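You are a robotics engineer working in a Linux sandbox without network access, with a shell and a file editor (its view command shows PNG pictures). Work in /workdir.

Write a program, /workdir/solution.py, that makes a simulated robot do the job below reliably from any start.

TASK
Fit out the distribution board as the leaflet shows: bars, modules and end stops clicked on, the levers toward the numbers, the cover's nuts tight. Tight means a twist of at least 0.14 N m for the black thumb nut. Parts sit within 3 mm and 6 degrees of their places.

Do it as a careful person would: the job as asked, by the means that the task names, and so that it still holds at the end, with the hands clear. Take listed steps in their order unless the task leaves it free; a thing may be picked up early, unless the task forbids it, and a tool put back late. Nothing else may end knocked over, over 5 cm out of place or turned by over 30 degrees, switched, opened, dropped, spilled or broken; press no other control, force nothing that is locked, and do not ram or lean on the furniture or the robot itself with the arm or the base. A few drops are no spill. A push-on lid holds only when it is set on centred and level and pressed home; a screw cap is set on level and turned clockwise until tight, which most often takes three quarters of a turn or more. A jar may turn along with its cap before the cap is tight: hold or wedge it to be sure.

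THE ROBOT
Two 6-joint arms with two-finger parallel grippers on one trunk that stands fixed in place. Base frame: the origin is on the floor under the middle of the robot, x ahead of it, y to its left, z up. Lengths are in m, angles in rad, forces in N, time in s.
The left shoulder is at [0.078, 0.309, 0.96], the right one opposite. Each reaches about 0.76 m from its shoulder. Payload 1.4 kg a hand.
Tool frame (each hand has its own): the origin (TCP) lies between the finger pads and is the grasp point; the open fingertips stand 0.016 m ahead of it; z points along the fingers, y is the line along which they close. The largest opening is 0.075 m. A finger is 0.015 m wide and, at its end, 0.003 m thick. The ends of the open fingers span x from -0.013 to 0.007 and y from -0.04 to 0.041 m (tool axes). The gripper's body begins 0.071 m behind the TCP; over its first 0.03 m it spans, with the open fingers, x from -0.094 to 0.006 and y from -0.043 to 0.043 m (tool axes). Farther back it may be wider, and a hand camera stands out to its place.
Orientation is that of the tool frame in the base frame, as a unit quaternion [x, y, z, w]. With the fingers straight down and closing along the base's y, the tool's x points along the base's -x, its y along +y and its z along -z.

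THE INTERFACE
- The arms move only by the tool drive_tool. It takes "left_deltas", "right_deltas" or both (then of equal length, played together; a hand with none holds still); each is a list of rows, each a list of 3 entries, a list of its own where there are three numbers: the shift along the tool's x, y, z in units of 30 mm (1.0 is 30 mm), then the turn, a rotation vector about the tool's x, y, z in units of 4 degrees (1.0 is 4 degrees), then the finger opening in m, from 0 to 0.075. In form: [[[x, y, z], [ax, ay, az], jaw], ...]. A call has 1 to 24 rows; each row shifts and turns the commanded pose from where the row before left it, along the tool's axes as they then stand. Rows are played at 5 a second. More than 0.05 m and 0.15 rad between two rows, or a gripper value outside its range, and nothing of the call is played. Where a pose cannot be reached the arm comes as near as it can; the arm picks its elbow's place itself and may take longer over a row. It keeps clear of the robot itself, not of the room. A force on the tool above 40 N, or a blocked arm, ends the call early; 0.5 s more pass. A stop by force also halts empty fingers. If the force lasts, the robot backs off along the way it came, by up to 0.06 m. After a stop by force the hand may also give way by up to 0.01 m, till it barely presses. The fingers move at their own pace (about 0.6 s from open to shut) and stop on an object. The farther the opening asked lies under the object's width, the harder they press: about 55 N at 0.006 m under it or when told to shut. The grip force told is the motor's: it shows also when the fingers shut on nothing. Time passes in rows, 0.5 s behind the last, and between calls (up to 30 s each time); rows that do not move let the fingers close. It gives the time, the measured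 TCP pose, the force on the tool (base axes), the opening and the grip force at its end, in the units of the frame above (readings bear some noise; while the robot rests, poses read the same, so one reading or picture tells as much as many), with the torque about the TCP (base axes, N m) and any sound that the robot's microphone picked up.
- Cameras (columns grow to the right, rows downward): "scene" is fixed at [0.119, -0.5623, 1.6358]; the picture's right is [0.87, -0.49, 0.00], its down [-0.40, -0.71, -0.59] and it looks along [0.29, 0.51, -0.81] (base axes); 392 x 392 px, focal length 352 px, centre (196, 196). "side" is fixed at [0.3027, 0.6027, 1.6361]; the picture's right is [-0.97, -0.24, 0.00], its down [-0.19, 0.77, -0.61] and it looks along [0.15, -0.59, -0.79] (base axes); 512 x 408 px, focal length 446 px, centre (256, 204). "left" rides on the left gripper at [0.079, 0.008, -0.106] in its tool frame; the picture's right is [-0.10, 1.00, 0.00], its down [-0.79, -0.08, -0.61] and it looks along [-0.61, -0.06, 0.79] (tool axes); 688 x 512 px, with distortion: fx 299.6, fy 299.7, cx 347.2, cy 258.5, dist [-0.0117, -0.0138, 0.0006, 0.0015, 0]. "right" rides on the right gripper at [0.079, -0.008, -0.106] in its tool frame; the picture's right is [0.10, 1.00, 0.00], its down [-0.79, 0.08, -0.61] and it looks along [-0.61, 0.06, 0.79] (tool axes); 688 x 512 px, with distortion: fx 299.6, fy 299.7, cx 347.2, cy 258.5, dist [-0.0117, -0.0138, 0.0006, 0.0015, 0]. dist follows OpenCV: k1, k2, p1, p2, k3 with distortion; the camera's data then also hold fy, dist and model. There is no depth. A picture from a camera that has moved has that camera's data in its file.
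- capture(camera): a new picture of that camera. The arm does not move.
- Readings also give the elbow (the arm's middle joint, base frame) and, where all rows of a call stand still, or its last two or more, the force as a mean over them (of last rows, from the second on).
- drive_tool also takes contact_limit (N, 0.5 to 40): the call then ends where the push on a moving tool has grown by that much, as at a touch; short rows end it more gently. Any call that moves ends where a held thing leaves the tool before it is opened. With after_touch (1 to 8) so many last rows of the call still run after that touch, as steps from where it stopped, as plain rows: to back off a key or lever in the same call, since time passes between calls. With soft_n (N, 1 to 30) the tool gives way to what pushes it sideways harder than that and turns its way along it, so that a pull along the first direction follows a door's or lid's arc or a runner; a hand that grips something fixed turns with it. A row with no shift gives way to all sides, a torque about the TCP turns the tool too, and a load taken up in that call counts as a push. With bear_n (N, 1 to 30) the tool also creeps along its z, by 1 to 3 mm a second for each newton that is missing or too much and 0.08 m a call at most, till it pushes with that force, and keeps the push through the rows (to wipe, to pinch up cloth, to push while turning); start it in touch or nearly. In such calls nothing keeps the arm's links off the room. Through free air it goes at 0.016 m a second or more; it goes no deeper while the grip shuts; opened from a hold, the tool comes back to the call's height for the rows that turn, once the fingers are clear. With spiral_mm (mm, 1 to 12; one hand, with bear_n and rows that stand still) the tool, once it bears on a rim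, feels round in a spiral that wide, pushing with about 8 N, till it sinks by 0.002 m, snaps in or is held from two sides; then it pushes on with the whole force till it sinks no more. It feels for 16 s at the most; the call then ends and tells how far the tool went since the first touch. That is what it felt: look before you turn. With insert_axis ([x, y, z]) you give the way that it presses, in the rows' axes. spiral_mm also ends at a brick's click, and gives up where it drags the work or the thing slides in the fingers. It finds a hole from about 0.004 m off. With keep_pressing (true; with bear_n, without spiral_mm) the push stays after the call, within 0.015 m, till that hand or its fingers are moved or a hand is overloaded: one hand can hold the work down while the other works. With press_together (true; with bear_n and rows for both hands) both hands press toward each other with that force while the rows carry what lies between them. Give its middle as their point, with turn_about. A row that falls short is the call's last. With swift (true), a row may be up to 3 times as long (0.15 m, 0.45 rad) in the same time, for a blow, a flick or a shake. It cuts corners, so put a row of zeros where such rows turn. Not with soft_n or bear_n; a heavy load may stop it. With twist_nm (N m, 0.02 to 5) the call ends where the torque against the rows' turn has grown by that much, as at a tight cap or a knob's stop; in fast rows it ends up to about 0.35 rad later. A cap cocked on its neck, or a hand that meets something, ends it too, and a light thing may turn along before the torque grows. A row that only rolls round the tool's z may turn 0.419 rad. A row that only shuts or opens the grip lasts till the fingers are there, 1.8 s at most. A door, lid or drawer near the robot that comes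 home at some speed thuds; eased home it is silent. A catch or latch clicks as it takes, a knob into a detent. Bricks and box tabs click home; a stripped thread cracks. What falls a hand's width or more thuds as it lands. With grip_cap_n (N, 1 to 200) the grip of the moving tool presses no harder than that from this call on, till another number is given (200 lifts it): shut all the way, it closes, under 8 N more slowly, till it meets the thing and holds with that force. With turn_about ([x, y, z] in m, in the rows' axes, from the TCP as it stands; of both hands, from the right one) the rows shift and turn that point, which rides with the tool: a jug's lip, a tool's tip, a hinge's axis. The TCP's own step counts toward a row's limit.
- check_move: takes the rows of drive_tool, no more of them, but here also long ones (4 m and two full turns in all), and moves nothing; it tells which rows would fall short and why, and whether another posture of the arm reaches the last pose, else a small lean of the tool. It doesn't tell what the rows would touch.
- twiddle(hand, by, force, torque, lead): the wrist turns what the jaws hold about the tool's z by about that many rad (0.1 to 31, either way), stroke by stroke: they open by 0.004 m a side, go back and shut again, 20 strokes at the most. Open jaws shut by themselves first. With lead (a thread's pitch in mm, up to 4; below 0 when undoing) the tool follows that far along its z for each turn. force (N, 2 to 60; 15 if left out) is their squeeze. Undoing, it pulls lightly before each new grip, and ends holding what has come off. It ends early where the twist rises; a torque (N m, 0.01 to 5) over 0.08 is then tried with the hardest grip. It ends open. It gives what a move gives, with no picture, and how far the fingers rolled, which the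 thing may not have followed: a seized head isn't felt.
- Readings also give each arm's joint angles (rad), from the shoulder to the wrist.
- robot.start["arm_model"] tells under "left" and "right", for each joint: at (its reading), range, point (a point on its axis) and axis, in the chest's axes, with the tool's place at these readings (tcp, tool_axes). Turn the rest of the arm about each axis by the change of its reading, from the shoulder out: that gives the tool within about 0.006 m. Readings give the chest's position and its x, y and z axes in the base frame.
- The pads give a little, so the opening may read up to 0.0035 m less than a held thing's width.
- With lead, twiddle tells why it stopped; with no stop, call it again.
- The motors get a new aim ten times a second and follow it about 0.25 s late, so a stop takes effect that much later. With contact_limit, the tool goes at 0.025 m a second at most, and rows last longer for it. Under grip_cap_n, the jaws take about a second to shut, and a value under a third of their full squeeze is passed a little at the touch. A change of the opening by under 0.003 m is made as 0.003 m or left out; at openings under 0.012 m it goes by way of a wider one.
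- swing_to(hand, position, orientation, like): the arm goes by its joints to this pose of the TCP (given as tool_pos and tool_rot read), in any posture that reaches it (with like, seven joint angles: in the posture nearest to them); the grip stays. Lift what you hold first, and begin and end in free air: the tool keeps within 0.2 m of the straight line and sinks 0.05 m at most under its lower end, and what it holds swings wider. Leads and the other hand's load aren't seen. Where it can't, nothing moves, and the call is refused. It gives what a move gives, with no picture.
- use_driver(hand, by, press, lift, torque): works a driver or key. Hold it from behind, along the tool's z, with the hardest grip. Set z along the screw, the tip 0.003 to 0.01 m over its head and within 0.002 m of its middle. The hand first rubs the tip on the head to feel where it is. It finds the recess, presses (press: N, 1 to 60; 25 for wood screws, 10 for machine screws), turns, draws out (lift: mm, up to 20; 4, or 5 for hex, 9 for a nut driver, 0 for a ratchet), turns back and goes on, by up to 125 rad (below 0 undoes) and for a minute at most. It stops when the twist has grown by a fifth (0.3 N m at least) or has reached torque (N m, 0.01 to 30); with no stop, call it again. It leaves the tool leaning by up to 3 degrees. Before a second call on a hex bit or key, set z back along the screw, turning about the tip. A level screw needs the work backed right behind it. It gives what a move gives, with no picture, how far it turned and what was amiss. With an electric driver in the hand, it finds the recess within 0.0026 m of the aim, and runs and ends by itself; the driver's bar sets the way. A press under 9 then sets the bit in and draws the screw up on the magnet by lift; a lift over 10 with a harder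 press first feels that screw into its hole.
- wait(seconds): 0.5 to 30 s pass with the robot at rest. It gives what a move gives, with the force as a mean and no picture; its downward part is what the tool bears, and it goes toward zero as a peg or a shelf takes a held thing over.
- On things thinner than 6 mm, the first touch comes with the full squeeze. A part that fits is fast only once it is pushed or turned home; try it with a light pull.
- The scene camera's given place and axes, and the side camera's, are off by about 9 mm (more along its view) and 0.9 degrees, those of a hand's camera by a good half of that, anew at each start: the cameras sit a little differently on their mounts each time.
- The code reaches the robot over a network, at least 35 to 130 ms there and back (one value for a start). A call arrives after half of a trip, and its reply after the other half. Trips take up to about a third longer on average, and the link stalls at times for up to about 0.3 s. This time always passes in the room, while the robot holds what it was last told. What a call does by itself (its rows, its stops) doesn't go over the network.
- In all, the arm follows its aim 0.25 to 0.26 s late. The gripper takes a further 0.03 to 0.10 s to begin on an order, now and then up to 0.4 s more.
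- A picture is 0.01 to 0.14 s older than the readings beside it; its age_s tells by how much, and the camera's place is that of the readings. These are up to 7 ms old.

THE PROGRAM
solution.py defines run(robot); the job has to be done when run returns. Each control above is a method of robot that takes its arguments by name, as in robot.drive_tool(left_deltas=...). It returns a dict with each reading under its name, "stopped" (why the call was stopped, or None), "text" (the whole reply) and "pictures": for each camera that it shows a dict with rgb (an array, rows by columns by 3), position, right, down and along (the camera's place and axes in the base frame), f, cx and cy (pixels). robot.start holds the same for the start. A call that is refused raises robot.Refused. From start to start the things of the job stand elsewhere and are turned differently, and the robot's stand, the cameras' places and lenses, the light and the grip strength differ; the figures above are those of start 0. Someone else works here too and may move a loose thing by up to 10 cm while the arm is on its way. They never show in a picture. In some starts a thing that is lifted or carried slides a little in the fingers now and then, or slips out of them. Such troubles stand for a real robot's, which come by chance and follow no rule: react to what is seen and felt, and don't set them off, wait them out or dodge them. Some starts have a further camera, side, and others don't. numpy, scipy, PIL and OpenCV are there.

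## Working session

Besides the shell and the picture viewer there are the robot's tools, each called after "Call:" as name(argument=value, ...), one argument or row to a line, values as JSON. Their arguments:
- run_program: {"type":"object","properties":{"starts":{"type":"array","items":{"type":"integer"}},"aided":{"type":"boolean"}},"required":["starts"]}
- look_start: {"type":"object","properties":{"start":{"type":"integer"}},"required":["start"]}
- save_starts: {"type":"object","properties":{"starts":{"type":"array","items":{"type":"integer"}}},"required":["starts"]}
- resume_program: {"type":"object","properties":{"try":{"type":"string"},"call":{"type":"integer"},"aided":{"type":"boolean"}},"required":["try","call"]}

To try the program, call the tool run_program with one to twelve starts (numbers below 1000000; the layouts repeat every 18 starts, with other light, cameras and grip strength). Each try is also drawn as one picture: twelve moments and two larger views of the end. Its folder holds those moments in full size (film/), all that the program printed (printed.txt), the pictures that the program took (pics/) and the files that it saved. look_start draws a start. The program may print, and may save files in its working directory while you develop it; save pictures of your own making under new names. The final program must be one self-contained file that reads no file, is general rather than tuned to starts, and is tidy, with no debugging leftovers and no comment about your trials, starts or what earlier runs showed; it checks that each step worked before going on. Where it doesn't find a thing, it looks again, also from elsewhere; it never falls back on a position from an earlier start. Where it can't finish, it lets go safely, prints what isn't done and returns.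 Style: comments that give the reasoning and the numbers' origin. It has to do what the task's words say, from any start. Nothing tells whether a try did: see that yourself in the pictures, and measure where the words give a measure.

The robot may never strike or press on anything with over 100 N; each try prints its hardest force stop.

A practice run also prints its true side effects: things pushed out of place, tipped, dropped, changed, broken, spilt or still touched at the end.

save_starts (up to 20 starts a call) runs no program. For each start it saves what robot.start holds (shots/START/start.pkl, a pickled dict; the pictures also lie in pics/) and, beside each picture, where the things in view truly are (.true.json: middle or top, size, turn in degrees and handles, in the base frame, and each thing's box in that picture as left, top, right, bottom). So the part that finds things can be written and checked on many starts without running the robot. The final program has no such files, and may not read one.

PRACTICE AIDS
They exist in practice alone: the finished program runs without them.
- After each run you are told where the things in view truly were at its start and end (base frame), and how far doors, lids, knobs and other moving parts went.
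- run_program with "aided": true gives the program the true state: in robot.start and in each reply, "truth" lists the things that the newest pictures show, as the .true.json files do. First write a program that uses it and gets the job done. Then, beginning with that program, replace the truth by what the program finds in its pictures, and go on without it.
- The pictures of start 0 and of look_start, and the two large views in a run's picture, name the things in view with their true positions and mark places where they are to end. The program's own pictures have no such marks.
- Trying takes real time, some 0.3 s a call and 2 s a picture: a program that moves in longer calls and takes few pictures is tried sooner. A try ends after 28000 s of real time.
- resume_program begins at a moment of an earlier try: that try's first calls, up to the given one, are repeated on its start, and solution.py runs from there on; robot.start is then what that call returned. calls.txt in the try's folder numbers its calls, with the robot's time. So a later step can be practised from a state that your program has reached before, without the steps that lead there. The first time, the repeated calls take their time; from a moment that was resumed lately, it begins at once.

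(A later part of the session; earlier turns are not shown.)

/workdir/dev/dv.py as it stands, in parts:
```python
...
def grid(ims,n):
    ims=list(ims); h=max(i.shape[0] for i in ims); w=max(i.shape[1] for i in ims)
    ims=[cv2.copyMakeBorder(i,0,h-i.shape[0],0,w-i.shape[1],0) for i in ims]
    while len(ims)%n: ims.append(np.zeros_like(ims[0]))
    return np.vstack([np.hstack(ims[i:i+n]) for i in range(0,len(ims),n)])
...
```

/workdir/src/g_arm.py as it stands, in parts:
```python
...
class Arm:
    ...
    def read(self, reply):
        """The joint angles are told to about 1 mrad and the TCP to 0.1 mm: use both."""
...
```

```bash
cd /workdir && cat src/f_calibration.py src/g_arm.py dev/dv.py
```

```text
# ---------------------------------------------------------------------------
# Where the hands truly are. The motors' readings are off by degrees, so a
# Kalman filter learns each arm's errors, and the board's place, from pictures.
# ---------------------------------------------------------------------------
class Calibration:
    # For each arm: joint zeros (6), sag of three joints under the hand's weight (3), the twist of the shoulder (6)
    # and of the tool (6), and a remainder (6) that holds only near the posture in which it was seen.
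    ARM_SPREAD = np.concatenate([[0.035] * 6, [0.04, 0.06, 0.08], [4 * MM] * 3, [0.012] * 3, [1.5 * MM] * 3, [0.01] * 3,
                                 [0.7 * MM] * 3, [0.003] * 3])
    PART = {1: slice(3, 30), -1: slice(30, 57)}
    REMAINDER_REACH = 0.5  # rad of joint travel over which the remainder fades

    def __init__(self):
        self.x = np.zeros(57)  # begins with the board's x, y and heading
        self.P = np.diag(np.concatenate([[0.02, 0.02, 0.08], self.ARM_SPREAD, self.ARM_SPREAD]) ** 2)
        self.seen_at = {1: np.zeros(6), -1: np.zeros(6)}

    def board(self):
        return pose((self.x[0], self.x[1], TABLE_Z), rz(self.x[2]))

    def fading(self, side, q):
        return math.exp(-0.5 * (norm(q - self.seen_at[side]) / self.REMAINDER_REACH) ** 2)

    def tool(self, side, q, x=None):
        """The true pose of the tool at these motor angles."""
        x = self.x[self.PART[side]] if x is None else x
        T, points, axes = chain(side, q)
        levers = np.cross(axes[1:4], apply(T, (-0.04, 0, -0.11)) - points[1:4]) @ -Z
        T = forward(side, q + x[:6] + np.concatenate([[0], x[6:9] * levers, [0, 0]]))
        T = twisted(T, x[9:15], shoulder(side)) @ pose(x[15:18], rot(x[18:21]))
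        return twisted(T, x[21:] * self.fading(side, q))

    def motors(self, side, T):
        """The motor angles that put the tool truly there, and the room left to the limits."""
        nominal = T
        q, room = inverse(side, T)
        for _ in range(5):
            nominal = T @ inv(self.tool(side, q)) @ forward(side, q)
            q, room = inverse(side, nominal)
        return q, room

    def move_to(self, side, q):
        """Let the remainder fade before a picture from a new posture is used."""
        keep, last = self.fading(side, q), np.arange(57)[self.PART[side]][21:]
        self.x[last] *= keep
        self.P[last] *= keep
        self.P[:, last] *= keep
        self.P[last, last] += (1 - keep ** 2) * self.ARM_SPREAD[21:] ** 2 + (0.1 * self.ARM_SPREAD[21:]) ** 2
        self.seen_at[side] = q

    def sensitivity(self, side, q, pivot):
        """How the hand twists about the pivot with each unknown."""
        x = self.x[self.PART[side]]
        T = self.tool(side, q)
        H = np.zeros((6, 57))
        H[:, self.PART[side]] = np.array([twist_between(T, self.tool(side, q, x + 1e-6 * e)) for e in np.eye(27)]).T / 1e-6
        H[:3] -= skew(pivot - T[:3, 3]) @ H[3:]
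        return H

    def board_sensitivity(self, pivot):
        H = np.zeros((6, 57))
        H[0, 0] = H[1, 1] = H[5, 2] = 1
        H[:3, 2] = cross(Z, pivot - self.board()[:3, 3])
        return H

    def learn(self, H, prior, twist, covariance):
        """Take over what a fit found, which began from the prior H P H' plus the doubt about the thing itself."""
        gain = self.P @ H.T @ np.linalg.inv(prior)
        self.x += gain @ twist
        self.P -= gain @ (prior - covariance) @ gain.T
        self.P = (self.P + self.P.T) / 2


# ---------------------------------------------------------------------------
# Moving an arm
# ---------------------------------------------------------------------------
ROW_SHIFT, ROW_TURN, ROWS_PER_CALL = 0.045, 0.135, 24  # a tenth under the limits of a row
WIDE_OPEN = 0.075


class Trouble(Exception):
    """A step did not go as planned; the caller looks again and retries."""


def camera_pose(picture):
    U, _, V = np.linalg.svd(np.column_stack([picture["right"], picture["down"], picture["along"]]))
    return pose(picture["position"], U @ V)


class Arm:
    def __init__(self, robot, name, calibration):
        self.robot, self.name, self.calibration = robot, name, calibration
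        self.side = 1 if name == "left" else -1
        self.read(robot.start)
        self.mount = inv(forward(self.side, self.q)) @ camera_pose(robot.start["pictures"][name])
        self.aim = forward(self.side, self.q)  # the commanded pose, which the rows start from
        self.jaw = WIDE_OPEN
        self.held = None
        # A moving joint trails its command by friction over stiffness (rad). These means of trial moves are
        # refined on the way, as is the steady offset that a wrong gravity compensation leaves.
        self.drag = np.array([0.004, 0.014, 0.009, 0.010, 0.008, 0.006])
        self.offset = np.zeros(6)
        self.other = None

    def read(self, reply):
        """The joint angles are told to about 1 mrad and the TCP to 0.1 mm: use both."""
        T = pose(reply[self.name + "_tool_pos"], Rotation.from_quat(reply[self.name + "_tool_rot"]).as_matrix())
        q = np.delete(reply[self.name + "_joint angles"], 2)
        weight = np.array([10.0, 10, 10, 1, 1, 1])
        J = jacobian(self.side, q) * weight[:, None]
        miss = twist_between(forward(self.side, q), T) * weight
        self.q = q + np.linalg.solve(J.T @ J + 0.3 * np.eye(6), J.T @ miss)
        self.width = reply[self.name + "_gripper_width"]
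        self.force = np.array(reply[self.name + "_contact_force"])
        self.torque = np.array(reply[self.name + "_ft_torque"])

    def tool(self):
        return self.calibration.tool(self.side, self.q)

    def rows(self, commands, jaw):
        rows = []
        for q in commands:
            T = forward(self.side, q)
            step = inv(self.aim) @ T
            rows.append([(step[:3, 3] / 0.03).tolist(), (rotvec(step[:3, :3]) / (4 * DEG)).tolist(), float(jaw)])
            self.aim = T
        return rows

    def within_limits(self, commands):
        """The commands with further ones between them where a step would be too long for a row."""
        result, last, T = [], inverse(self.side, self.aim)[0], self.aim
        for q in commands:
            q = np.clip(q, np.maximum(LOWEST, (-9, -9, FOREARM_BEND + 0.03, -9, -9, -9)) + 0.005, HIGHEST - 0.005)
            count = 1
            while True:
                between = last + np.outer(np.arange(1, count + 1) / count, q - last)
                stack = [T] + list(forward(self.side, between))
                steps = np.array([twist_between(a, b) for a, b in zip(stack, stack[1:])])
                if np.linalg.norm(steps[:, :3], axis=1).max() < ROW_SHIFT and np.linalg.norm(steps[:, 3:], axis=1).max() < ROW_TURN:
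                    break
                count += 1
            result += list(between)
            last, T = q, stack[-1]
        return result

    def picture(self):
        return self.robot.capture(camera=self.name)["pictures"][self.name]


def play(commands, **options):
    """Send lists of joint commands, one for each row, to one arm or both at once; gives the last reply."""
    commands = {arm: arm.within_limits(qs) for arm, qs in commands.items()}
    length = max(len(qs) for qs in commands.values())
    calls = -(-length // ROWS_PER_CALL)
    for k in range(calls):
        part = range(k * length // calls, (k + 1) * length // calls)
        rows = {arm.name + "_deltas": arm.rows([qs[min(i, len(qs) - 1)] for i in part], arm.jaw)
                for arm, qs in commands.items()}
        arm = next(iter(commands))
        reply = arm.robot.drive_tool(**rows, **options)
        arm.read(reply)
        arm.other.read(reply)
        if reply["stopped"]:
            break
    return reply
"""development helpers"""
import sys,pickle,glob,os,time
for _f in sorted(glob.glob('/workdir/src/[a-y]_*.py')): exec(compile(open(_f).read(),_f,'exec'))
np.set_printoptions(precision=3,suppress=True,linewidth=170)
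def cam_pose(p): 
    U,_,V=np.linalg.svd(np.column_stack([p['right'],p['down'],p['along']])); return pose(p['position'],U@V)
def grid(ims,n):
    ims=list(ims); h=max(i.shape[0] for i in ims); w=max(i.shape[1] for i in ims)
    ims=[cv2.copyMakeBorder(i,0,h-i.shape[0],0,w-i.shape[1],0) for i in ims]
    while len(ims)%n: ims.append(np.zeros_like(ims[0]))
    return np.vstack([np.hstack(ims[i:i+n]) for i in range(0,len(ims),n)])
def overlay(view,bodies,others,table,size=None,s=2,label='',pad=25,gamma=1.0,full=False):
    es=[Edges(view,[b],[o for o in list(bodies)+list(others) if o is not b],table,limit=3000) for b in bodies]
    uv=np.vstack([view.project(e.P) for e in es])
    x0=y0=0; x1,y1=view.size
    if len(uv) and not full:
        x0,y0=np.maximum(uv.min(0)-pad,0).astype(int); x1,y1=np.minimum(uv.max(0)+pad,view.size).astype(int)
    if size: s=min(size[0]/(x1-x0),size[1]/(y1-y0))
    im=np.ascontiguousarray(view.rgb[y0:y1,x0:x1,::-1])
    if gamma!=1: im=(255*(im/255.)**gamma).astype('u1')
    im=cv2.resize(im,None,fx=s,fy=s,interpolation=cv2.INTER_CUBIC)
    for e in es:
        if not len(e): continue
        uv,n,_=e.in_picture(view,e.P)
        for u,m in zip(uv,n):
            c=(u-[x0,y0]+0.5)*s-0.5; t=np.array([-m[1],m[0]])*2
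            cv2.line(im,tuple(np.round((c-t)*16).astype(int)),tuple(np.round((c+t)*16).astype(int)),(255,0,255),1,cv2.LINE_AA,4)
    im=np.ascontiguousarray(im[::-1,::-1]); cv2.putText(im,label,(3,14),0,0.5,(0,255,255),1); return im
def rectify(view,T,xr,yr,z,res,grid_mm=10):
    """picture on plane z of frame T; X up, Y left (mm)"""
    xs=np.arange(xr[1],xr[0],-res); ys=np.arange(yr[1],yr[0],-res)
    P=np.stack(np.broadcast_arrays(xs[:,None],ys[None,:],float(z)),-1)*MM
    uv=view.project(apply(T,P)).astype('f4'); im=cv2.remap(np.ascontiguousarray(view.rgb[...,::-1]),uv[...,0],uv[...,1],cv2.INTER_CUBIC)
    if grid_mm:
      for x in range(int(np.ceil(xr[0]/grid_mm))*grid_mm,int(xr[1]),grid_mm):
        cv2.putText(im,str(x),(0,int((xr[1]-x)/res)+4),0,0.35,(0,255,255))
        for y in range(int(np.ceil(yr[0]/grid_mm))*grid_mm,int(yr[1]),grid_mm): cv2.circle(im,(int(round((yr[1]-y)/res)),int(round((xr[1]-x)/res))),1,(255,0,255),-1)
      for y in range(int(np.ceil(yr[0]/grid_mm))*grid_mm,int(yr[1]),grid_mm): cv2.putText(im,str(y),(int((yr[1]-y)/res)-8,10),0,0.35,(0,255,255))
    return im
def refit_planes(shape,items,table,fixed=(),iters=4,sig=1.5,verbose=True,ps=0.01):
    """items: (view, T, others). Free offsets of all planes, with per-view poses. Prints changes."""
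    nP=len(shape.planes); d=np.zeros(nP); tw=np.zeros((len(items),6))
    E=[Edges(v,[Body(shape,T)],o,(table if table is not None else T),limit=3000) for v,T,o in items]
    for it in range(iters):
        span=[4,3,2.5,2,2,2][it]; N=nP+6*len(items); rows=[];res=[];ws=[]
        for k,((v,T,o),e) in enumerate(zip(items,E)):
            src=shape.source[e.index]; i1=shape.first[src[:,0]]+src[:,1]; i2=shape.first[src[:,0]]+src[:,2]
            A=np.stack([shape.planes[i1,:3],shape.planes[i2,:3]],1).astype(float); Ai=T[:3,:3]@np.linalg.pinv(A)
            P=e.P+Ai[:,:,0]*d[i1,None]+Ai[:,:,1]*d[i2,None]; P=apply(twisted(np.eye(4),tw[k],T[:3,3]),P)
            off,found,gain=e.measure(v,P,span); J=np.zeros((len(P),N)); r=np.arange(len(P))
            J[r,i1]=np.einsum('ij,ij->i',Ai[:,:,0],e.side)*gain; J[r,i2]=np.einsum('ij,ij->i',Ai[:,:,1],e.side)*gain
            J[:,nP+6*k:nP+6*k+6]=np.hstack([e.side,np.cross(P-T[:3,3],e.side)])*gain[:,None]
            rows.append(J); res.append(off); ws.append(found**2*e.weight*4)
        J=np.vstack(rows); r=np.concatenate(res); w0=np.concatenate(ws)
        pr=np.r_[np.full(nP,1/(sig*MM)**2),np.tile([1/ps**2]*3+[1/.03**2]*3,len(items))]
        for k,s in enumerate(shape.solids):
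            sl=slice(shape.first[k],shape.first[k]+len(s.planes))
            if s.print_only: pr[sl][np.abs(s.planes[:,2])>.9]=1e10
        for k,n in fixed:
            s=shape.solids[k]; pr[shape.first[k]:shape.first[k]+len(s.planes)][np.abs(s.planes[:,:3]@n)>.9]=1e11
        x=np.r_[d,tw.ravel()]; st=np.zeros(N)
        for _ in range(4):
            w=w0/(1+((r-J@st)/(0.35*span))**2)**2; H=J.T@(J*w[:,None])+np.diag(pr); st=np.linalg.solve(H,J.T@(w*r)-pr*x)
        x+=st; d=x[:nP]; tw=x[nP:].reshape(-1,6)
    sd=np.sqrt(np.diag(np.linalg.inv(H)))[:nP]; names=list(COLOURS)
    for k,s in enumerate(shape.solids):
        if s.smooth and len(s.planes)>8:
            sl=slice(shape.first[k],shape.first[k]+len(s.planes)); n=s.planes[:,:3]; m=np.abs(n[:,2])<.5
            W=1/sd[sl][m]; c=np.linalg.lstsq(np.c_[n[m,:2],np.ones(m.sum())]*W[:,None],d[sl][m]*W,rcond=None)[0]
            top=np.argmax(n[:,2]); print(k,names[s.paint],'rod centre',np.round((s.corners.mean(0)[:2]+c[:2])*1e3,1),'dr %.1f'%(c[2]*1e3),'top %.1f'%((s.corners[:,2].max()+d[sl][top])*1e3)); continue
        out=[]
        for ax in range(3):
            for sg in(-1,1):
                j=np.argmax(s.planes[:,ax]*sg); g=shape.first[k]+j
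                out.append(('%6.1f'%(sg*(-s.planes[j,3]+d[g])*1e3))+('?' if sd[g]>0.6*MM else ' '))
        print('%2d %-8s'%(k,names[s.paint]),'x',out[0],out[1],'y',out[2],out[3],'z',out[4],out[5])
    return [twisted(T,t) for (v,T,o),t in zip(items,tw)]
def logged(fn):
    import traceback
    def run(robot):
        sys.stdout=open('log.txt','w',buffering=1); t0=time.time()
        try: fn(robot)
        except Exception: traceback.print_exc(file=sys.stdout); sys.__stdout__.write('EXC\n')
        print('wall %.0f cpu %.0f'%(time.time()-t0,time.process_time()))
    return run
def make_arms(robot):
    cal=Calibration(); L,R=Arm(robot,'left',cal),Arm(robot,'right',cal); L.other,R.other=R,L; return cal,L,R
```

Call:
run_program(
  starts=[1,2,3,4,5,6,7,8,9],
)

```text
start 1: the program ran to its end; ended at 22 s after 24 calls; force stops 0; side effects: none; picture: runs/012_start1/film.png
truly, at the start (base frame, m): black cable entry middle [0.709, 0.123, 0.751], turned 103.0 degrees; black cable entry middle [0.395, -0.213, 0.751], turned -79.0 degrees; copper busbar middle [0.382, -0.064, 0.743], turned -85.0 degrees; board cover middle [0.671, -0.08, 0.771], turned -86.0 degrees; wide red main switch middle [0.766, 0.205, 0.758], turned 4.0 degrees; wide black leakage breaker middle [0.35, -0.415, 0.758], turned 59.0 degrees; yellow band breaker middle [0.552, 0.113, 0.778], turned -97.0 degrees; blue band breaker middle [0.443, 0.15, 0.778], turned -79.0 degrees; blue band breaker middle [0.542, -0.379, 0.778], turned -70.0 degrees; red band breaker middle [0.466, -0.286, 0.778], turned -64.0 degrees; green band breaker middle [0.543, 0.203, 0.778], turned -100.0 degrees; red band breaker middle [0.431, 0.101, 0.778], turned -98.0 degrees; green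 band breaker middle [0.362, -0.319, 0.778], turned -106.0 degrees; plain blank module middle [0.605, -0.282, 0.749], turned 4.0 degrees; grey end stop middle [0.498, 0.302, 0.745], turned 114.0 degrees; black thumb nut middle [0.394, 0.238, 0.747], turned 45.0 degrees
truly, at the end (base frame, m): black cable entry middle [0.709, 0.123, 0.751], turned 103.0 degrees; black cable entry middle [0.395, -0.213, 0.751], turned -79.0 degrees; copper busbar middle [0.382, -0.064, 0.743], turned -85.0 degrees; board cover middle [0.671, -0.08, 0.771], turned -86.0 degrees; wide red main switch middle [0.766, 0.205, 0.758], turned 4.0 degrees; wide black leakage breaker middle [0.35, -0.415, 0.758], turned 59.0 degrees; yellow band breaker middle [0.552, 0.113, 0.778], turned -97.0 degrees; blue band breaker middle [0.443, 0.15, 0.778], turned -79.0 degrees; blue band breaker middle [0.542, -0.379, 0.778], turned -70.0 degrees; red band breaker middle [0.466, -0.286, 0.778], turned -64.0 degrees; green band breaker middle [0.543, 0.203, 0.778], turned -100.0 degrees; red band breaker middle [0.431, 0.101, 0.778], turned -98.0 degrees; green band breaker middle [0.362, -0.319, 0.778], turned -106.0 degrees; plain blank module middle [0.605, -0.282, 0.749], turned 4.0 degrees; grey end stop middle [0.498, 0.302, 0.745], turned 114.0 degrees; black thumb nut middle [0.394, 0.238, 0.747], turned 45.0 degrees

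start 2: the program ran to its end; ended at 22 s after 24 calls; force stops 0; side effects: none; picture: runs/012_start2/film.png
truly, at the start (base frame, m): black cable entry middle [0.374, 0.367, 0.751], turned 3.0 degrees; black cable entry middle [0.346, -0.332, 0.751], turned -145.0 degrees; copper busbar middle [0.528, -0.023, 0.748], turned -90.0 degrees; board cover middle [0.668, -0.044, 0.771], turned -91.0 degrees; wide red main switch middle [0.466, 0.326, 0.758], turned 146.0 degrees; wide black leakage breaker middle [0.687, -0.342, 0.758], turned -114.0 degrees; yellow band breaker middle [0.544, 0.169, 0.778], turned -88.0 degrees; blue band breaker middle [0.435, 0.218, 0.778], turned -85.0 degrees; blue band breaker middle [0.556, -0.306, 0.778], turned -73.0 degrees; red band breaker middle [0.394, -0.23, 0.778], turned -90.0 degrees; green band breaker middle [0.544, 0.225, 0.778], turned -63.0 degrees; red band breaker middle [0.375, 0.14, 0.778], turned -92.0 degrees; green band breaker middle [0.374, -0.278, 0.778], turned -92.0 degrees; plain blank module middle [0.552, -0.25, 0.775], turned -80.0 degrees; grey end stop middle [0.741, 0.245, 0.745], turned -106.0 degrees; black thumb nut middle [0.67, 0.238, 0.747], turned 4.0 degrees
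truly, at the end (base frame, m): black cable entry middle [0.374, 0.367, 0.751], turned 3.0 degrees; black cable entry middle [0.346, -0.332, 0.751], turned -145.0 degrees; copper busbar middle [0.528, -0.023, 0.748], turned -90.0 degrees; board cover middle [0.668, -0.044, 0.771], turned -91.0 degrees; wide red main switch middle [0.466, 0.326, 0.758], turned 146.0 degrees; wide black leakage breaker middle [0.687, -0.342, 0.758], turned -114.0 degrees; yellow band breaker middle [0.544, 0.169, 0.778], turned -88.0 degrees; blue band breaker middle [0.435, 0.218, 0.778], turned -85.0 degrees; blue band breaker middle [0.556, -0.306, 0.778], turned -73.0 degrees; red band breaker middle [0.394, -0.23, 0.778], turned -90.0 degrees; green band breaker middle [0.544, 0.225, 0.778], turned -63.0 degrees; red band breaker middle [0.375, 0.14, 0.778], turned -92.0 degrees; green band breaker middle [0.374, -0.278, 0.778], turned -92.0 degrees; plain blank module middle [0.552, -0.25, 0.775], turned -80.0 degrees; grey end stop middle [0.741, 0.245, 0.745], turned -106.0 degrees; black thumb nut middle [0.67, 0.238, 0.747], turned 4.0 degrees

start 3: the program ran to its end; ended at 22 s after 24 calls; force stops 0; side effects: none; picture: runs/012_start3/film.png
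truly, at the start (base frame, m): black cable entry middle [0.421, 0.22, 0.751], turned 25.0 degrees; black cable entry middle [0.501, -0.472, 0.751], turned 170.0 degrees; copper busbar middle [0.439, -0.119, 0.743], turned -85.0 degrees; board cover middle [0.722, -0.133, 0.771], turned -86.0 degrees; wide red main switch middle [0.749, 0.105, 0.758], turned 38.0 degrees; wide black leakage breaker middle [0.644, -0.482, 0.758], turned -76.0 degrees; yellow band breaker middle [0.626, 0.073, 0.778], turned -90.0 degrees; blue band breaker middle [0.436, 0.1, 0.778], turned -92.0 degrees; blue band breaker middle [0.623, -0.368, 0.778], turned -81.0 degrees; red band breaker middle [0.488, -0.323, 0.778], turned -99.0 degrees; green band breaker middle [0.615, 0.154, 0.778], turned -66.0 degrees; red band breaker middle [0.496, 0.05, 0.778], turned -84.0 degrees; green band breaker middle [0.456, -0.384, 0.778], turned -83.0 degrees; plain blank module middle [0.78, -0.388, 0.749], turned -127.0 degrees; grey end stop middle [0.631, 0.25, 0.745], turned 103.0 degrees; black thumb nut middle [0.556, 0.226, 0.747], turned -139.0 degrees
truly, at the end (base frame, m): black cable entry middle [0.421, 0.22, 0.751], turned 25.0 degrees; black cable entry middle [0.501, -0.472, 0.751], turned 170.0 degrees; copper busbar middle [0.439, -0.119, 0.743], turned -85.0 degrees; board cover middle [0.722, -0.133, 0.771], turned -86.0 degrees; wide red main switch middle [0.749, 0.105, 0.758], turned 38.0 degrees; wide black leakage breaker middle [0.644, -0.482, 0.758], turned -76.0 degrees; yellow band breaker middle [0.626, 0.073, 0.778], turned -90.0 degrees; blue band breaker middle [0.436, 0.1, 0.778], turned -92.0 degrees; blue band breaker middle [0.623, -0.368, 0.778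], turned -81.0 degrees; red band breaker middle [0.488, -0.323, 0.778], turned -99.0 degrees; green band breaker middle [0.615, 0.154, 0.778], turned -66.0 degrees; red band breaker middle [0.496, 0.05, 0.778], turned -84.0 degrees; green band breaker middle [0.456, -0.384, 0.778], turned -83.0 degrees; plain blank module middle [0.78, -0.388, 0.749], turned -127.0 degrees; grey end stop middle [0.631, 0.25, 0.745], turned 103.0 degrees; black thumb nut middle [0.556, 0.226, 0.747], turned -139.0 degrees

start 4: the program ran to its end; ended at 21 s after 24 calls; force stops 0; side effects: none; picture: runs/012_start4/film.png
truly, at the start (base frame, m): black cable entry middle [0.463, 0.163, 0.751], turned -124.0 degrees; black cable entry middle [0.518, -0.41, 0.751], turned 37.0 degrees; copper busbar middle [0.328, -0.201, 0.743], turned -145.0 degrees; board cover middle [0.678, -0.09, 0.771], turned -90.0 degrees; wide red main switch middle [0.668, 0.165, 0.758], turned 149.0 degrees; wide black leakage breaker middle [0.613, -0.428, 0.758], turned 107.0 degrees; yellow band breaker middle [0.547, 0.089, 0.778], turned -103.0 degrees; blue band breaker middle [0.376, 0.194, 0.778], turned -72.0 degrees; blue band breaker middle [0.576, -0.332, 0.778], turned -75.0 degrees; red band breaker middle [0.379, -0.286, 0.778], turned -93.0 degrees; green band breaker middle [0.537, 0.176, 0.778], turned -74.0 degrees; red band breaker middle [0.431, 0.104, 0.778], turned -100.0 degrees; green band breaker middle [0.449, -0.336, 0.778], turned -77.0 degrees; plain blank module middle [0.483, -0.27, 0.775], turned -97.0 degrees; grey end stop middle [0.568, 0.288, 0.745], turned 70.0 degrees; black thumb nut middle [0.323, 0.039, 0.747], turned 170.0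 degrees
truly, at the end (base frame, m): black cable entry middle [0.463, 0.163, 0.751], turned -124.0 degrees; black cable entry middle [0.518, -0.41, 0.751], turned 37.0 degrees; copper busbar middle [0.328, -0.201, 0.743], turned -145.0 degrees; board cover middle [0.678, -0.09, 0.771], turned -90.0 degrees; wide red main switch middle [0.668, 0.165, 0.758], turned 149.0 degrees; wide black leakage breaker middle [0.613, -0.428, 0.758], turned 107.0 degrees; yellow band breaker middle [0.547, 0.089, 0.778], turned -103.0 degrees; blue band breaker middle [0.376, 0.194, 0.778], turned -72.0 degrees; blue band breaker middle [0.576, -0.332, 0.778], turned -75.0 degrees; red band breaker middle [0.379, -0.286, 0.778], turned -93.0 degrees; green band breaker middle [0.537, 0.176, 0.778], turned -74.0 degrees; red band breaker middle [0.431, 0.104, 0.778], turned -100.0 degrees; green band breaker middle [0.449, -0.336, 0.778], turned -77.0 degrees; plain blank module middle [0.483, -0.27, 0.775], turned -97.0 degrees; grey end stop middle [0.568, 0.288, 0.745], turned 70.0 degrees; black thumb nut middle [0.323, 0.039, 0.747], turned 170.0 degrees

start 5: the program ran to its end; ended at 21 s after 24 calls; force stops 0; side effects: none; picture: runs/012_start5/film.png
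truly, at the start (base frame, m): black cable entry middle [0.488, 0.306, 0.751], turned -152.0 degrees; black cable entry middle [0.667, -0.323, 0.751], turned 83.0 degrees; copper busbar middle [0.303, -0.063, 0.743], turned 97.0 degrees; board cover middle [0.682, -0.049, 0.771], turned -88.0 degrees; wide red main switch middle [0.735, 0.225, 0.758], turned -168.0 degrees; wide black leakage breaker middle [0.499, -0.363, 0.758], turned 15.0 degrees; yellow band breaker middle [0.55, 0.136, 0.778], turned -100.0 degrees; blue band breaker middle [0.433, 0.234, 0.778], turned -85.0 degrees; blue band breaker middle [0.616, -0.281, 0.778], turned -88.0 degrees; red band breaker middle [0.432, -0.224, 0.778], turned -109.0 degrees; green band breaker middle [0.539, 0.207, 0.778], turned -72.0 degrees; red band breaker middle [0.425, 0.183, 0.778], turned -95.0 degrees; green band breaker middle [0.455, -0.288, 0.778], turned -89.0 degrees; plain blank module middle [0.54, -0.236, 0.775], turned -93.0 degrees; grey end stop middle [0.65, 0.167, 0.745], turned -81.0 degrees; black thumb nut middle [0.307, 0.049, 0.747], turned 23.0 degrees
truly, at the end (base frame, m): black cable entry middle [0.488, 0.306, 0.751], turned -152.0 degrees; black cable entry middle [0.667, -0.323, 0.751], turned 83.0 degrees; copper busbar middle [0.303, -0.063, 0.743], turned 97.0 degrees; board cover middle [0.682, -0.049, 0.771], turned -88.0 degrees; wide red main switch middle [0.735, 0.225, 0.758], turned -168.0 degrees; wide black leakage breaker middle [0.499, -0.363, 0.758], turned 15.0 degrees; yellow band breaker middle [0.55, 0.136, 0.778], turned -100.0 degrees; blue band breaker middle [0.433, 0.234, 0.778], turned -85.0 degrees; blue band breaker middle [0.616, -0.281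, 0.778], turned -88.0 degrees; red band breaker middle [0.432, -0.224, 0.778], turned -109.0 degrees; green band breaker middle [0.539, 0.207, 0.778], turned -72.0 degrees; red band breaker middle [0.425, 0.183, 0.778], turned -95.0 degrees; green band breaker middle [0.455, -0.288, 0.778], turned -89.0 degrees; plain blank module middle [0.54, -0.236, 0.775], turned -93.0 degrees; grey end stop middle [0.65, 0.167, 0.745], turned -81.0 degrees; black thumb nut middle [0.307, 0.049, 0.747], turned 23.0 degrees

start 6: the program ran to its end; ended at 23 s after 24 calls; force stops 0; side effects: none; picture: runs/012_start6/film.png
truly, at the start (base frame, m): black cable entry middle [0.45, 0.359, 0.751], turned -178.0 degrees; black cable entry middle [0.599, -0.262, 0.751], turned 146.0 degrees; copper busbar middle [0.435, 0.017, 0.748], turned -75.0 degrees; board cover middle [0.676, 0.019, 0.771], turned 83.0 degrees; wide red main switch middle [0.669, 0.294, 0.758], turned -98.0 degrees; wide black leakage breaker middle [0.701, -0.226, 0.758], turned 17.0 degrees; yellow band breaker middle [0.583, 0.211, 0.778], turned -83.0 degrees; blue band breaker middle [0.398, 0.244, 0.778], turned -90.0 degrees; blue band breaker middle [0.591, -0.175, 0.778], turned -97.0 degrees; red band breaker middle [0.45, -0.184, 0.778], turned -83.0 degrees; green band breaker middle [0.516, 0.254, 0.778], turned -88.0 degrees; red band breaker middle [0.427, 0.205, 0.778], turned -83.0 degrees; green band breaker middle [0.423, -0.235, 0.778], turned -97.0 degrees; plain blank module middle [0.319, -0.117, 0.749], turned -159.0 degrees; grey end stop middle [0.449, 0.455, 0.745], turned -9.0 degrees; black thumb nut middle [0.339, 0.35, 0.747], turned 158.0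 degrees
truly, at the end (base frame, m): black cable entry middle [0.45, 0.359, 0.751], turned -178.0 degrees; black cable entry middle [0.599, -0.262, 0.751], turned 146.0 degrees; copper busbar middle [0.435, 0.017, 0.748], turned -75.0 degrees; board cover middle [0.676, 0.019, 0.771], turned 83.0 degrees; wide red main switch middle [0.669, 0.294, 0.758], turned -98.0 degrees; wide black leakage breaker middle [0.701, -0.226, 0.758], turned 17.0 degrees; yellow band breaker middle [0.583, 0.211, 0.778], turned -83.0 degrees; blue band breaker middle [0.398, 0.244, 0.778], turned -90.0 degrees; blue band breaker middle [0.591, -0.175, 0.778], turned -97.0 degrees; red band breaker middle [0.45, -0.184, 0.778], turned -83.0 degrees; green band breaker middle [0.516, 0.254, 0.778], turned -88.0 degrees; red band breaker middle [0.427, 0.205, 0.778], turned -83.0 degrees; green band breaker middle [0.423, -0.235, 0.778], turned -97.0 degrees; plain blank module middle [0.319, -0.117, 0.749], turned -159.0 degrees; grey end stop middle [0.449, 0.455, 0.745], turned -9.0 degrees; black thumb nut middle [0.339, 0.35, 0.747], turned 158.0 degrees

start 7: the program ran to its end; ended at 23 s after 24 calls; force stops 0; side effects: none; picture: runs/012_start7/film.png
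truly, at the start (base frame, m): black cable entry middle [0.53, 0.2, 0.751], turned 167.0 degrees; black cable entry middle [0.359, -0.371, 0.751], turned 172.0 degrees; copper busbar middle [0.35, -0.04, 0.755], turned -90.0 degrees; board cover middle [0.678, -0.04, 0.771], turned -90.0 degrees; wide red main switch middle [0.698, 0.206, 0.758], turned 36.0 degrees; wide black leakage breaker middle [0.499, -0.393, 0.758], turned -100.0 degrees; yellow band breaker middle [0.534, 0.149, 0.778], turned -107.0 degrees; blue band breaker middle [0.428, 0.248, 0.778], turned -58.0 degrees; blue band breaker middle [0.558, -0.313, 0.778], turned -81.0 degrees; red band breaker middle [0.409, -0.245, 0.778], turned -89.0 degrees; green band breaker middle [0.57, 0.244, 0.778], turned -97.0 degrees; red band breaker middle [0.416, 0.175, 0.778], turned -95.0 degrees; green band breaker middle [0.353, -0.298, 0.778], turned -103.0 degrees; plain blank module middle [0.547, -0.264, 0.749], turned 0.0 degrees; grey end stop middle [0.514, 0.326, 0.745], turned -78.0 degrees; black thumb nut middle [0.349, 0.23, 0.747], turned 37.0 degrees
truly, at the end (base frame, m): black cable entry middle [0.53, 0.2, 0.751], turned 167.0 degrees; black cable entry middle [0.359, -0.371, 0.751], turned 172.0 degrees; copper busbar middle [0.35, -0.04, 0.755], turned -90.0 degrees; board cover middle [0.678, -0.04, 0.771], turned -90.0 degrees; wide red main switch middle [0.698, 0.206, 0.758], turned 36.0 degrees; wide black leakage breaker middle [0.499, -0.393, 0.758], turned -100.0 degrees; yellow band breaker middle [0.534, 0.149, 0.778], turned -107.0 degrees; blue band breaker middle [0.428, 0.248, 0.778], turned -58.0 degrees; blue band breaker middle [0.558, -0.313, 0.778],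 turned -81.0 degrees; red band breaker middle [0.409, -0.245, 0.778], turned -89.0 degrees; green band breaker middle [0.57, 0.244, 0.778], turned -97.0 degrees; red band breaker middle [0.416, 0.175, 0.778], turned -95.0 degrees; green band breaker middle [0.353, -0.298, 0.778], turned -103.0 degrees; plain blank module middle [0.547, -0.264, 0.749], turned 0.0 degrees; grey end stop middle [0.514, 0.326, 0.745], turned -78.0 degrees; black thumb nut middle [0.349, 0.23, 0.747], turned 37.0 degrees

start 8: the program ran to its end; ended at 23 s after 24 calls; force stops 0; side effects: none; picture: runs/012_start8/film.png
truly, at the start (base frame, m): black cable entry middle [0.441, 0.386, 0.751], turned -167.0 degrees; black cable entry middle [0.72, -0.318, 0.751], turned -52.0 degrees; copper busbar middle [0.444, -0.032, 0.748], turned 90.0 degrees; board cover middle [0.689, 0.05, 0.771], turned 91.0 degrees; wide red main switch middle [0.631, 0.365, 0.758], turned 56.0 degrees; wide black leakage breaker middle [0.719, -0.206, 0.758], turned 60.0 degrees; yellow band breaker middle [0.536, 0.158, 0.778], turned -78.0 degrees; blue band breaker middle [0.394, 0.251, 0.778], turned -114.0 degrees; blue band breaker middle [0.59, -0.296, 0.778], turned -89.0 degrees; red band breaker middle [0.426, -0.248, 0.778], turned -84.0 degrees; green band breaker middle [0.515, 0.207, 0.778], turned -89.0 degrees; red band breaker middle [0.393, 0.174, 0.778], turned -65.0 degrees; green band breaker middle [0.479, -0.336, 0.778], turned -72.0 degrees; plain blank module middle [0.605, -0.223, 0.749], turned 152.0 degrees; grey end stop middle [0.491, 0.278, 0.745], turned 16.0 degrees; black thumb nut middle [0.75, 0.234, 0.747], turned 170.0 degrees
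truly, at the end (base frame, m): black cable entry middle [0.441, 0.386, 0.751], turned -167.0 degrees; black cable entry middle [0.72, -0.318, 0.751], turned -52.0 degrees; copper busbar middle [0.444, -0.032, 0.748], turned 90.0 degrees; board cover middle [0.689, 0.05, 0.771], turned 91.0 degrees; wide red main switch middle [0.631, 0.365, 0.758], turned 56.0 degrees; wide black leakage breaker middle [0.719, -0.206, 0.758], turned 60.0 degrees; yellow band breaker middle [0.536, 0.158, 0.778], turned -78.0 degrees; blue band breaker middle [0.394, 0.251, 0.778], turned -114.0 degrees; blue band breaker middle [0.59, -0.296, 0.778], turned -89.0 degrees; red band breaker middle [0.426, -0.248, 0.778], turned -84.0 degrees; green band breaker middle [0.515, 0.207, 0.778], turned -89.0 degrees; red band breaker middle [0.393, 0.174, 0.778], turned -65.0 degrees; green band breaker middle [0.479, -0.336, 0.778], turned -72.0 degrees; plain blank module middle [0.605, -0.223, 0.749], turned 152.0 degrees; grey end stop middle [0.491, 0.278, 0.745], turned 16.0 degrees; black thumb nut middle [0.75, 0.234, 0.747], turned 170.0 degrees

start 9: the program ran to its end; ended at 21 s after 24 calls; force stops 0; side effects: none; picture: runs/012_start9/film.png
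truly, at the start (base frame, m): black cable entry middle [0.324, 0.104, 0.751], turned -179.0 degrees; black cable entry middle [0.337, -0.346, 0.751], turned 68.0 degrees; copper busbar middle [0.52, -0.102, 0.75], turned -90.0 degrees; board cover middle [0.679, -0.026, 0.771], turned -96.0 degrees; wide red main switch middle [0.398, 0.391, 0.758], turned 157.0 degrees; wide black leakage breaker middle [0.541, -0.375, 0.758], turned -133.0 degrees; yellow band breaker middle [0.531, 0.167, 0.778], turned -98.0 degrees; blue band breaker middle [0.39, 0.226, 0.778], turned -111.0 degrees; blue band breaker middle [0.545, -0.29, 0.778], turned -89.0 degrees; red band breaker middle [0.345, -0.221, 0.778], turned -68.0 degrees; green band breaker middle [0.513, 0.239, 0.778], turned -74.0 degrees; red band breaker middle [0.36, 0.151, 0.778], turned -82.0 degrees; green band breaker middle [0.432, -0.28, 0.778], turned -89.0 degrees; plain blank module middle [0.648, -0.237, 0.749], turned 152.0 degrees; grey end stop middle [0.691, 0.183, 0.745], turned -100.0 degrees; black thumb nut middle [0.596, 0.32, 0.747], turned 115.0 degrees
truly, at the end (base frame, m): black cable entry middle [0.324, 0.104, 0.751], turned -179.0 degrees; black cable entry middle [0.337, -0.346, 0.751], turned 68.0 degrees; copper busbar middle [0.52, -0.102, 0.75], turned -90.0 degrees; board cover middle [0.679, -0.026, 0.771], turned -96.0 degrees; wide red main switch middle [0.398, 0.391, 0.758], turned 157.0 degrees; wide black leakage breaker middle [0.541, -0.375, 0.758], turned -133.0 degrees; yellow band breaker middle [0.531, 0.167, 0.778], turned -98.0 degrees; blue band breaker middle [0.39, 0.226, 0.778], turned -111.0 degrees; blue band breaker middle [0.545, -0.29,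 0.778], turned -89.0 degrees; red band breaker middle [0.345, -0.221, 0.778], turned -68.0 degrees; green band breaker middle [0.513, 0.239, 0.778], turned -74.0 degrees; red band breaker middle [0.36, 0.151, 0.778], turned -82.0 degrees; green band breaker middle [0.432, -0.28, 0.778], turned -89.0 degrees; plain blank module middle [0.648, -0.237, 0.749], turned 152.0 degrees; grey end stop middle [0.691, 0.183, 0.745], turned -100.0 degrees; black thumb nut middle [0.596, 0.32, 0.747], turned 115.0 degrees
```

```bash
cd /workdir && cat > tmp/t.py <<'E'
exec(open('dev/dv.py').read())
ims=[]
for s,h in((1,'left'),(2,'right'),(5,'left')):
    log=pickle.load(open(f'runs/012_start{s}/log.pkl','rb'))
    for e in [e for e in log if e['h']==h][:3]:
        im=cv2.imdecode(e['pic']['png'],1)[...,::-1]
        im=(255*(im/255.)**0.6).astype('u1')[::-1,::-1]
        ims.append(cv2.resize(im[200:,60:630],None,fx=1,fy=1))
cv2.imwrite('tmp/a.png',grid(ims,3))
E
python tmp/t.py
```

```text
(no output)
```

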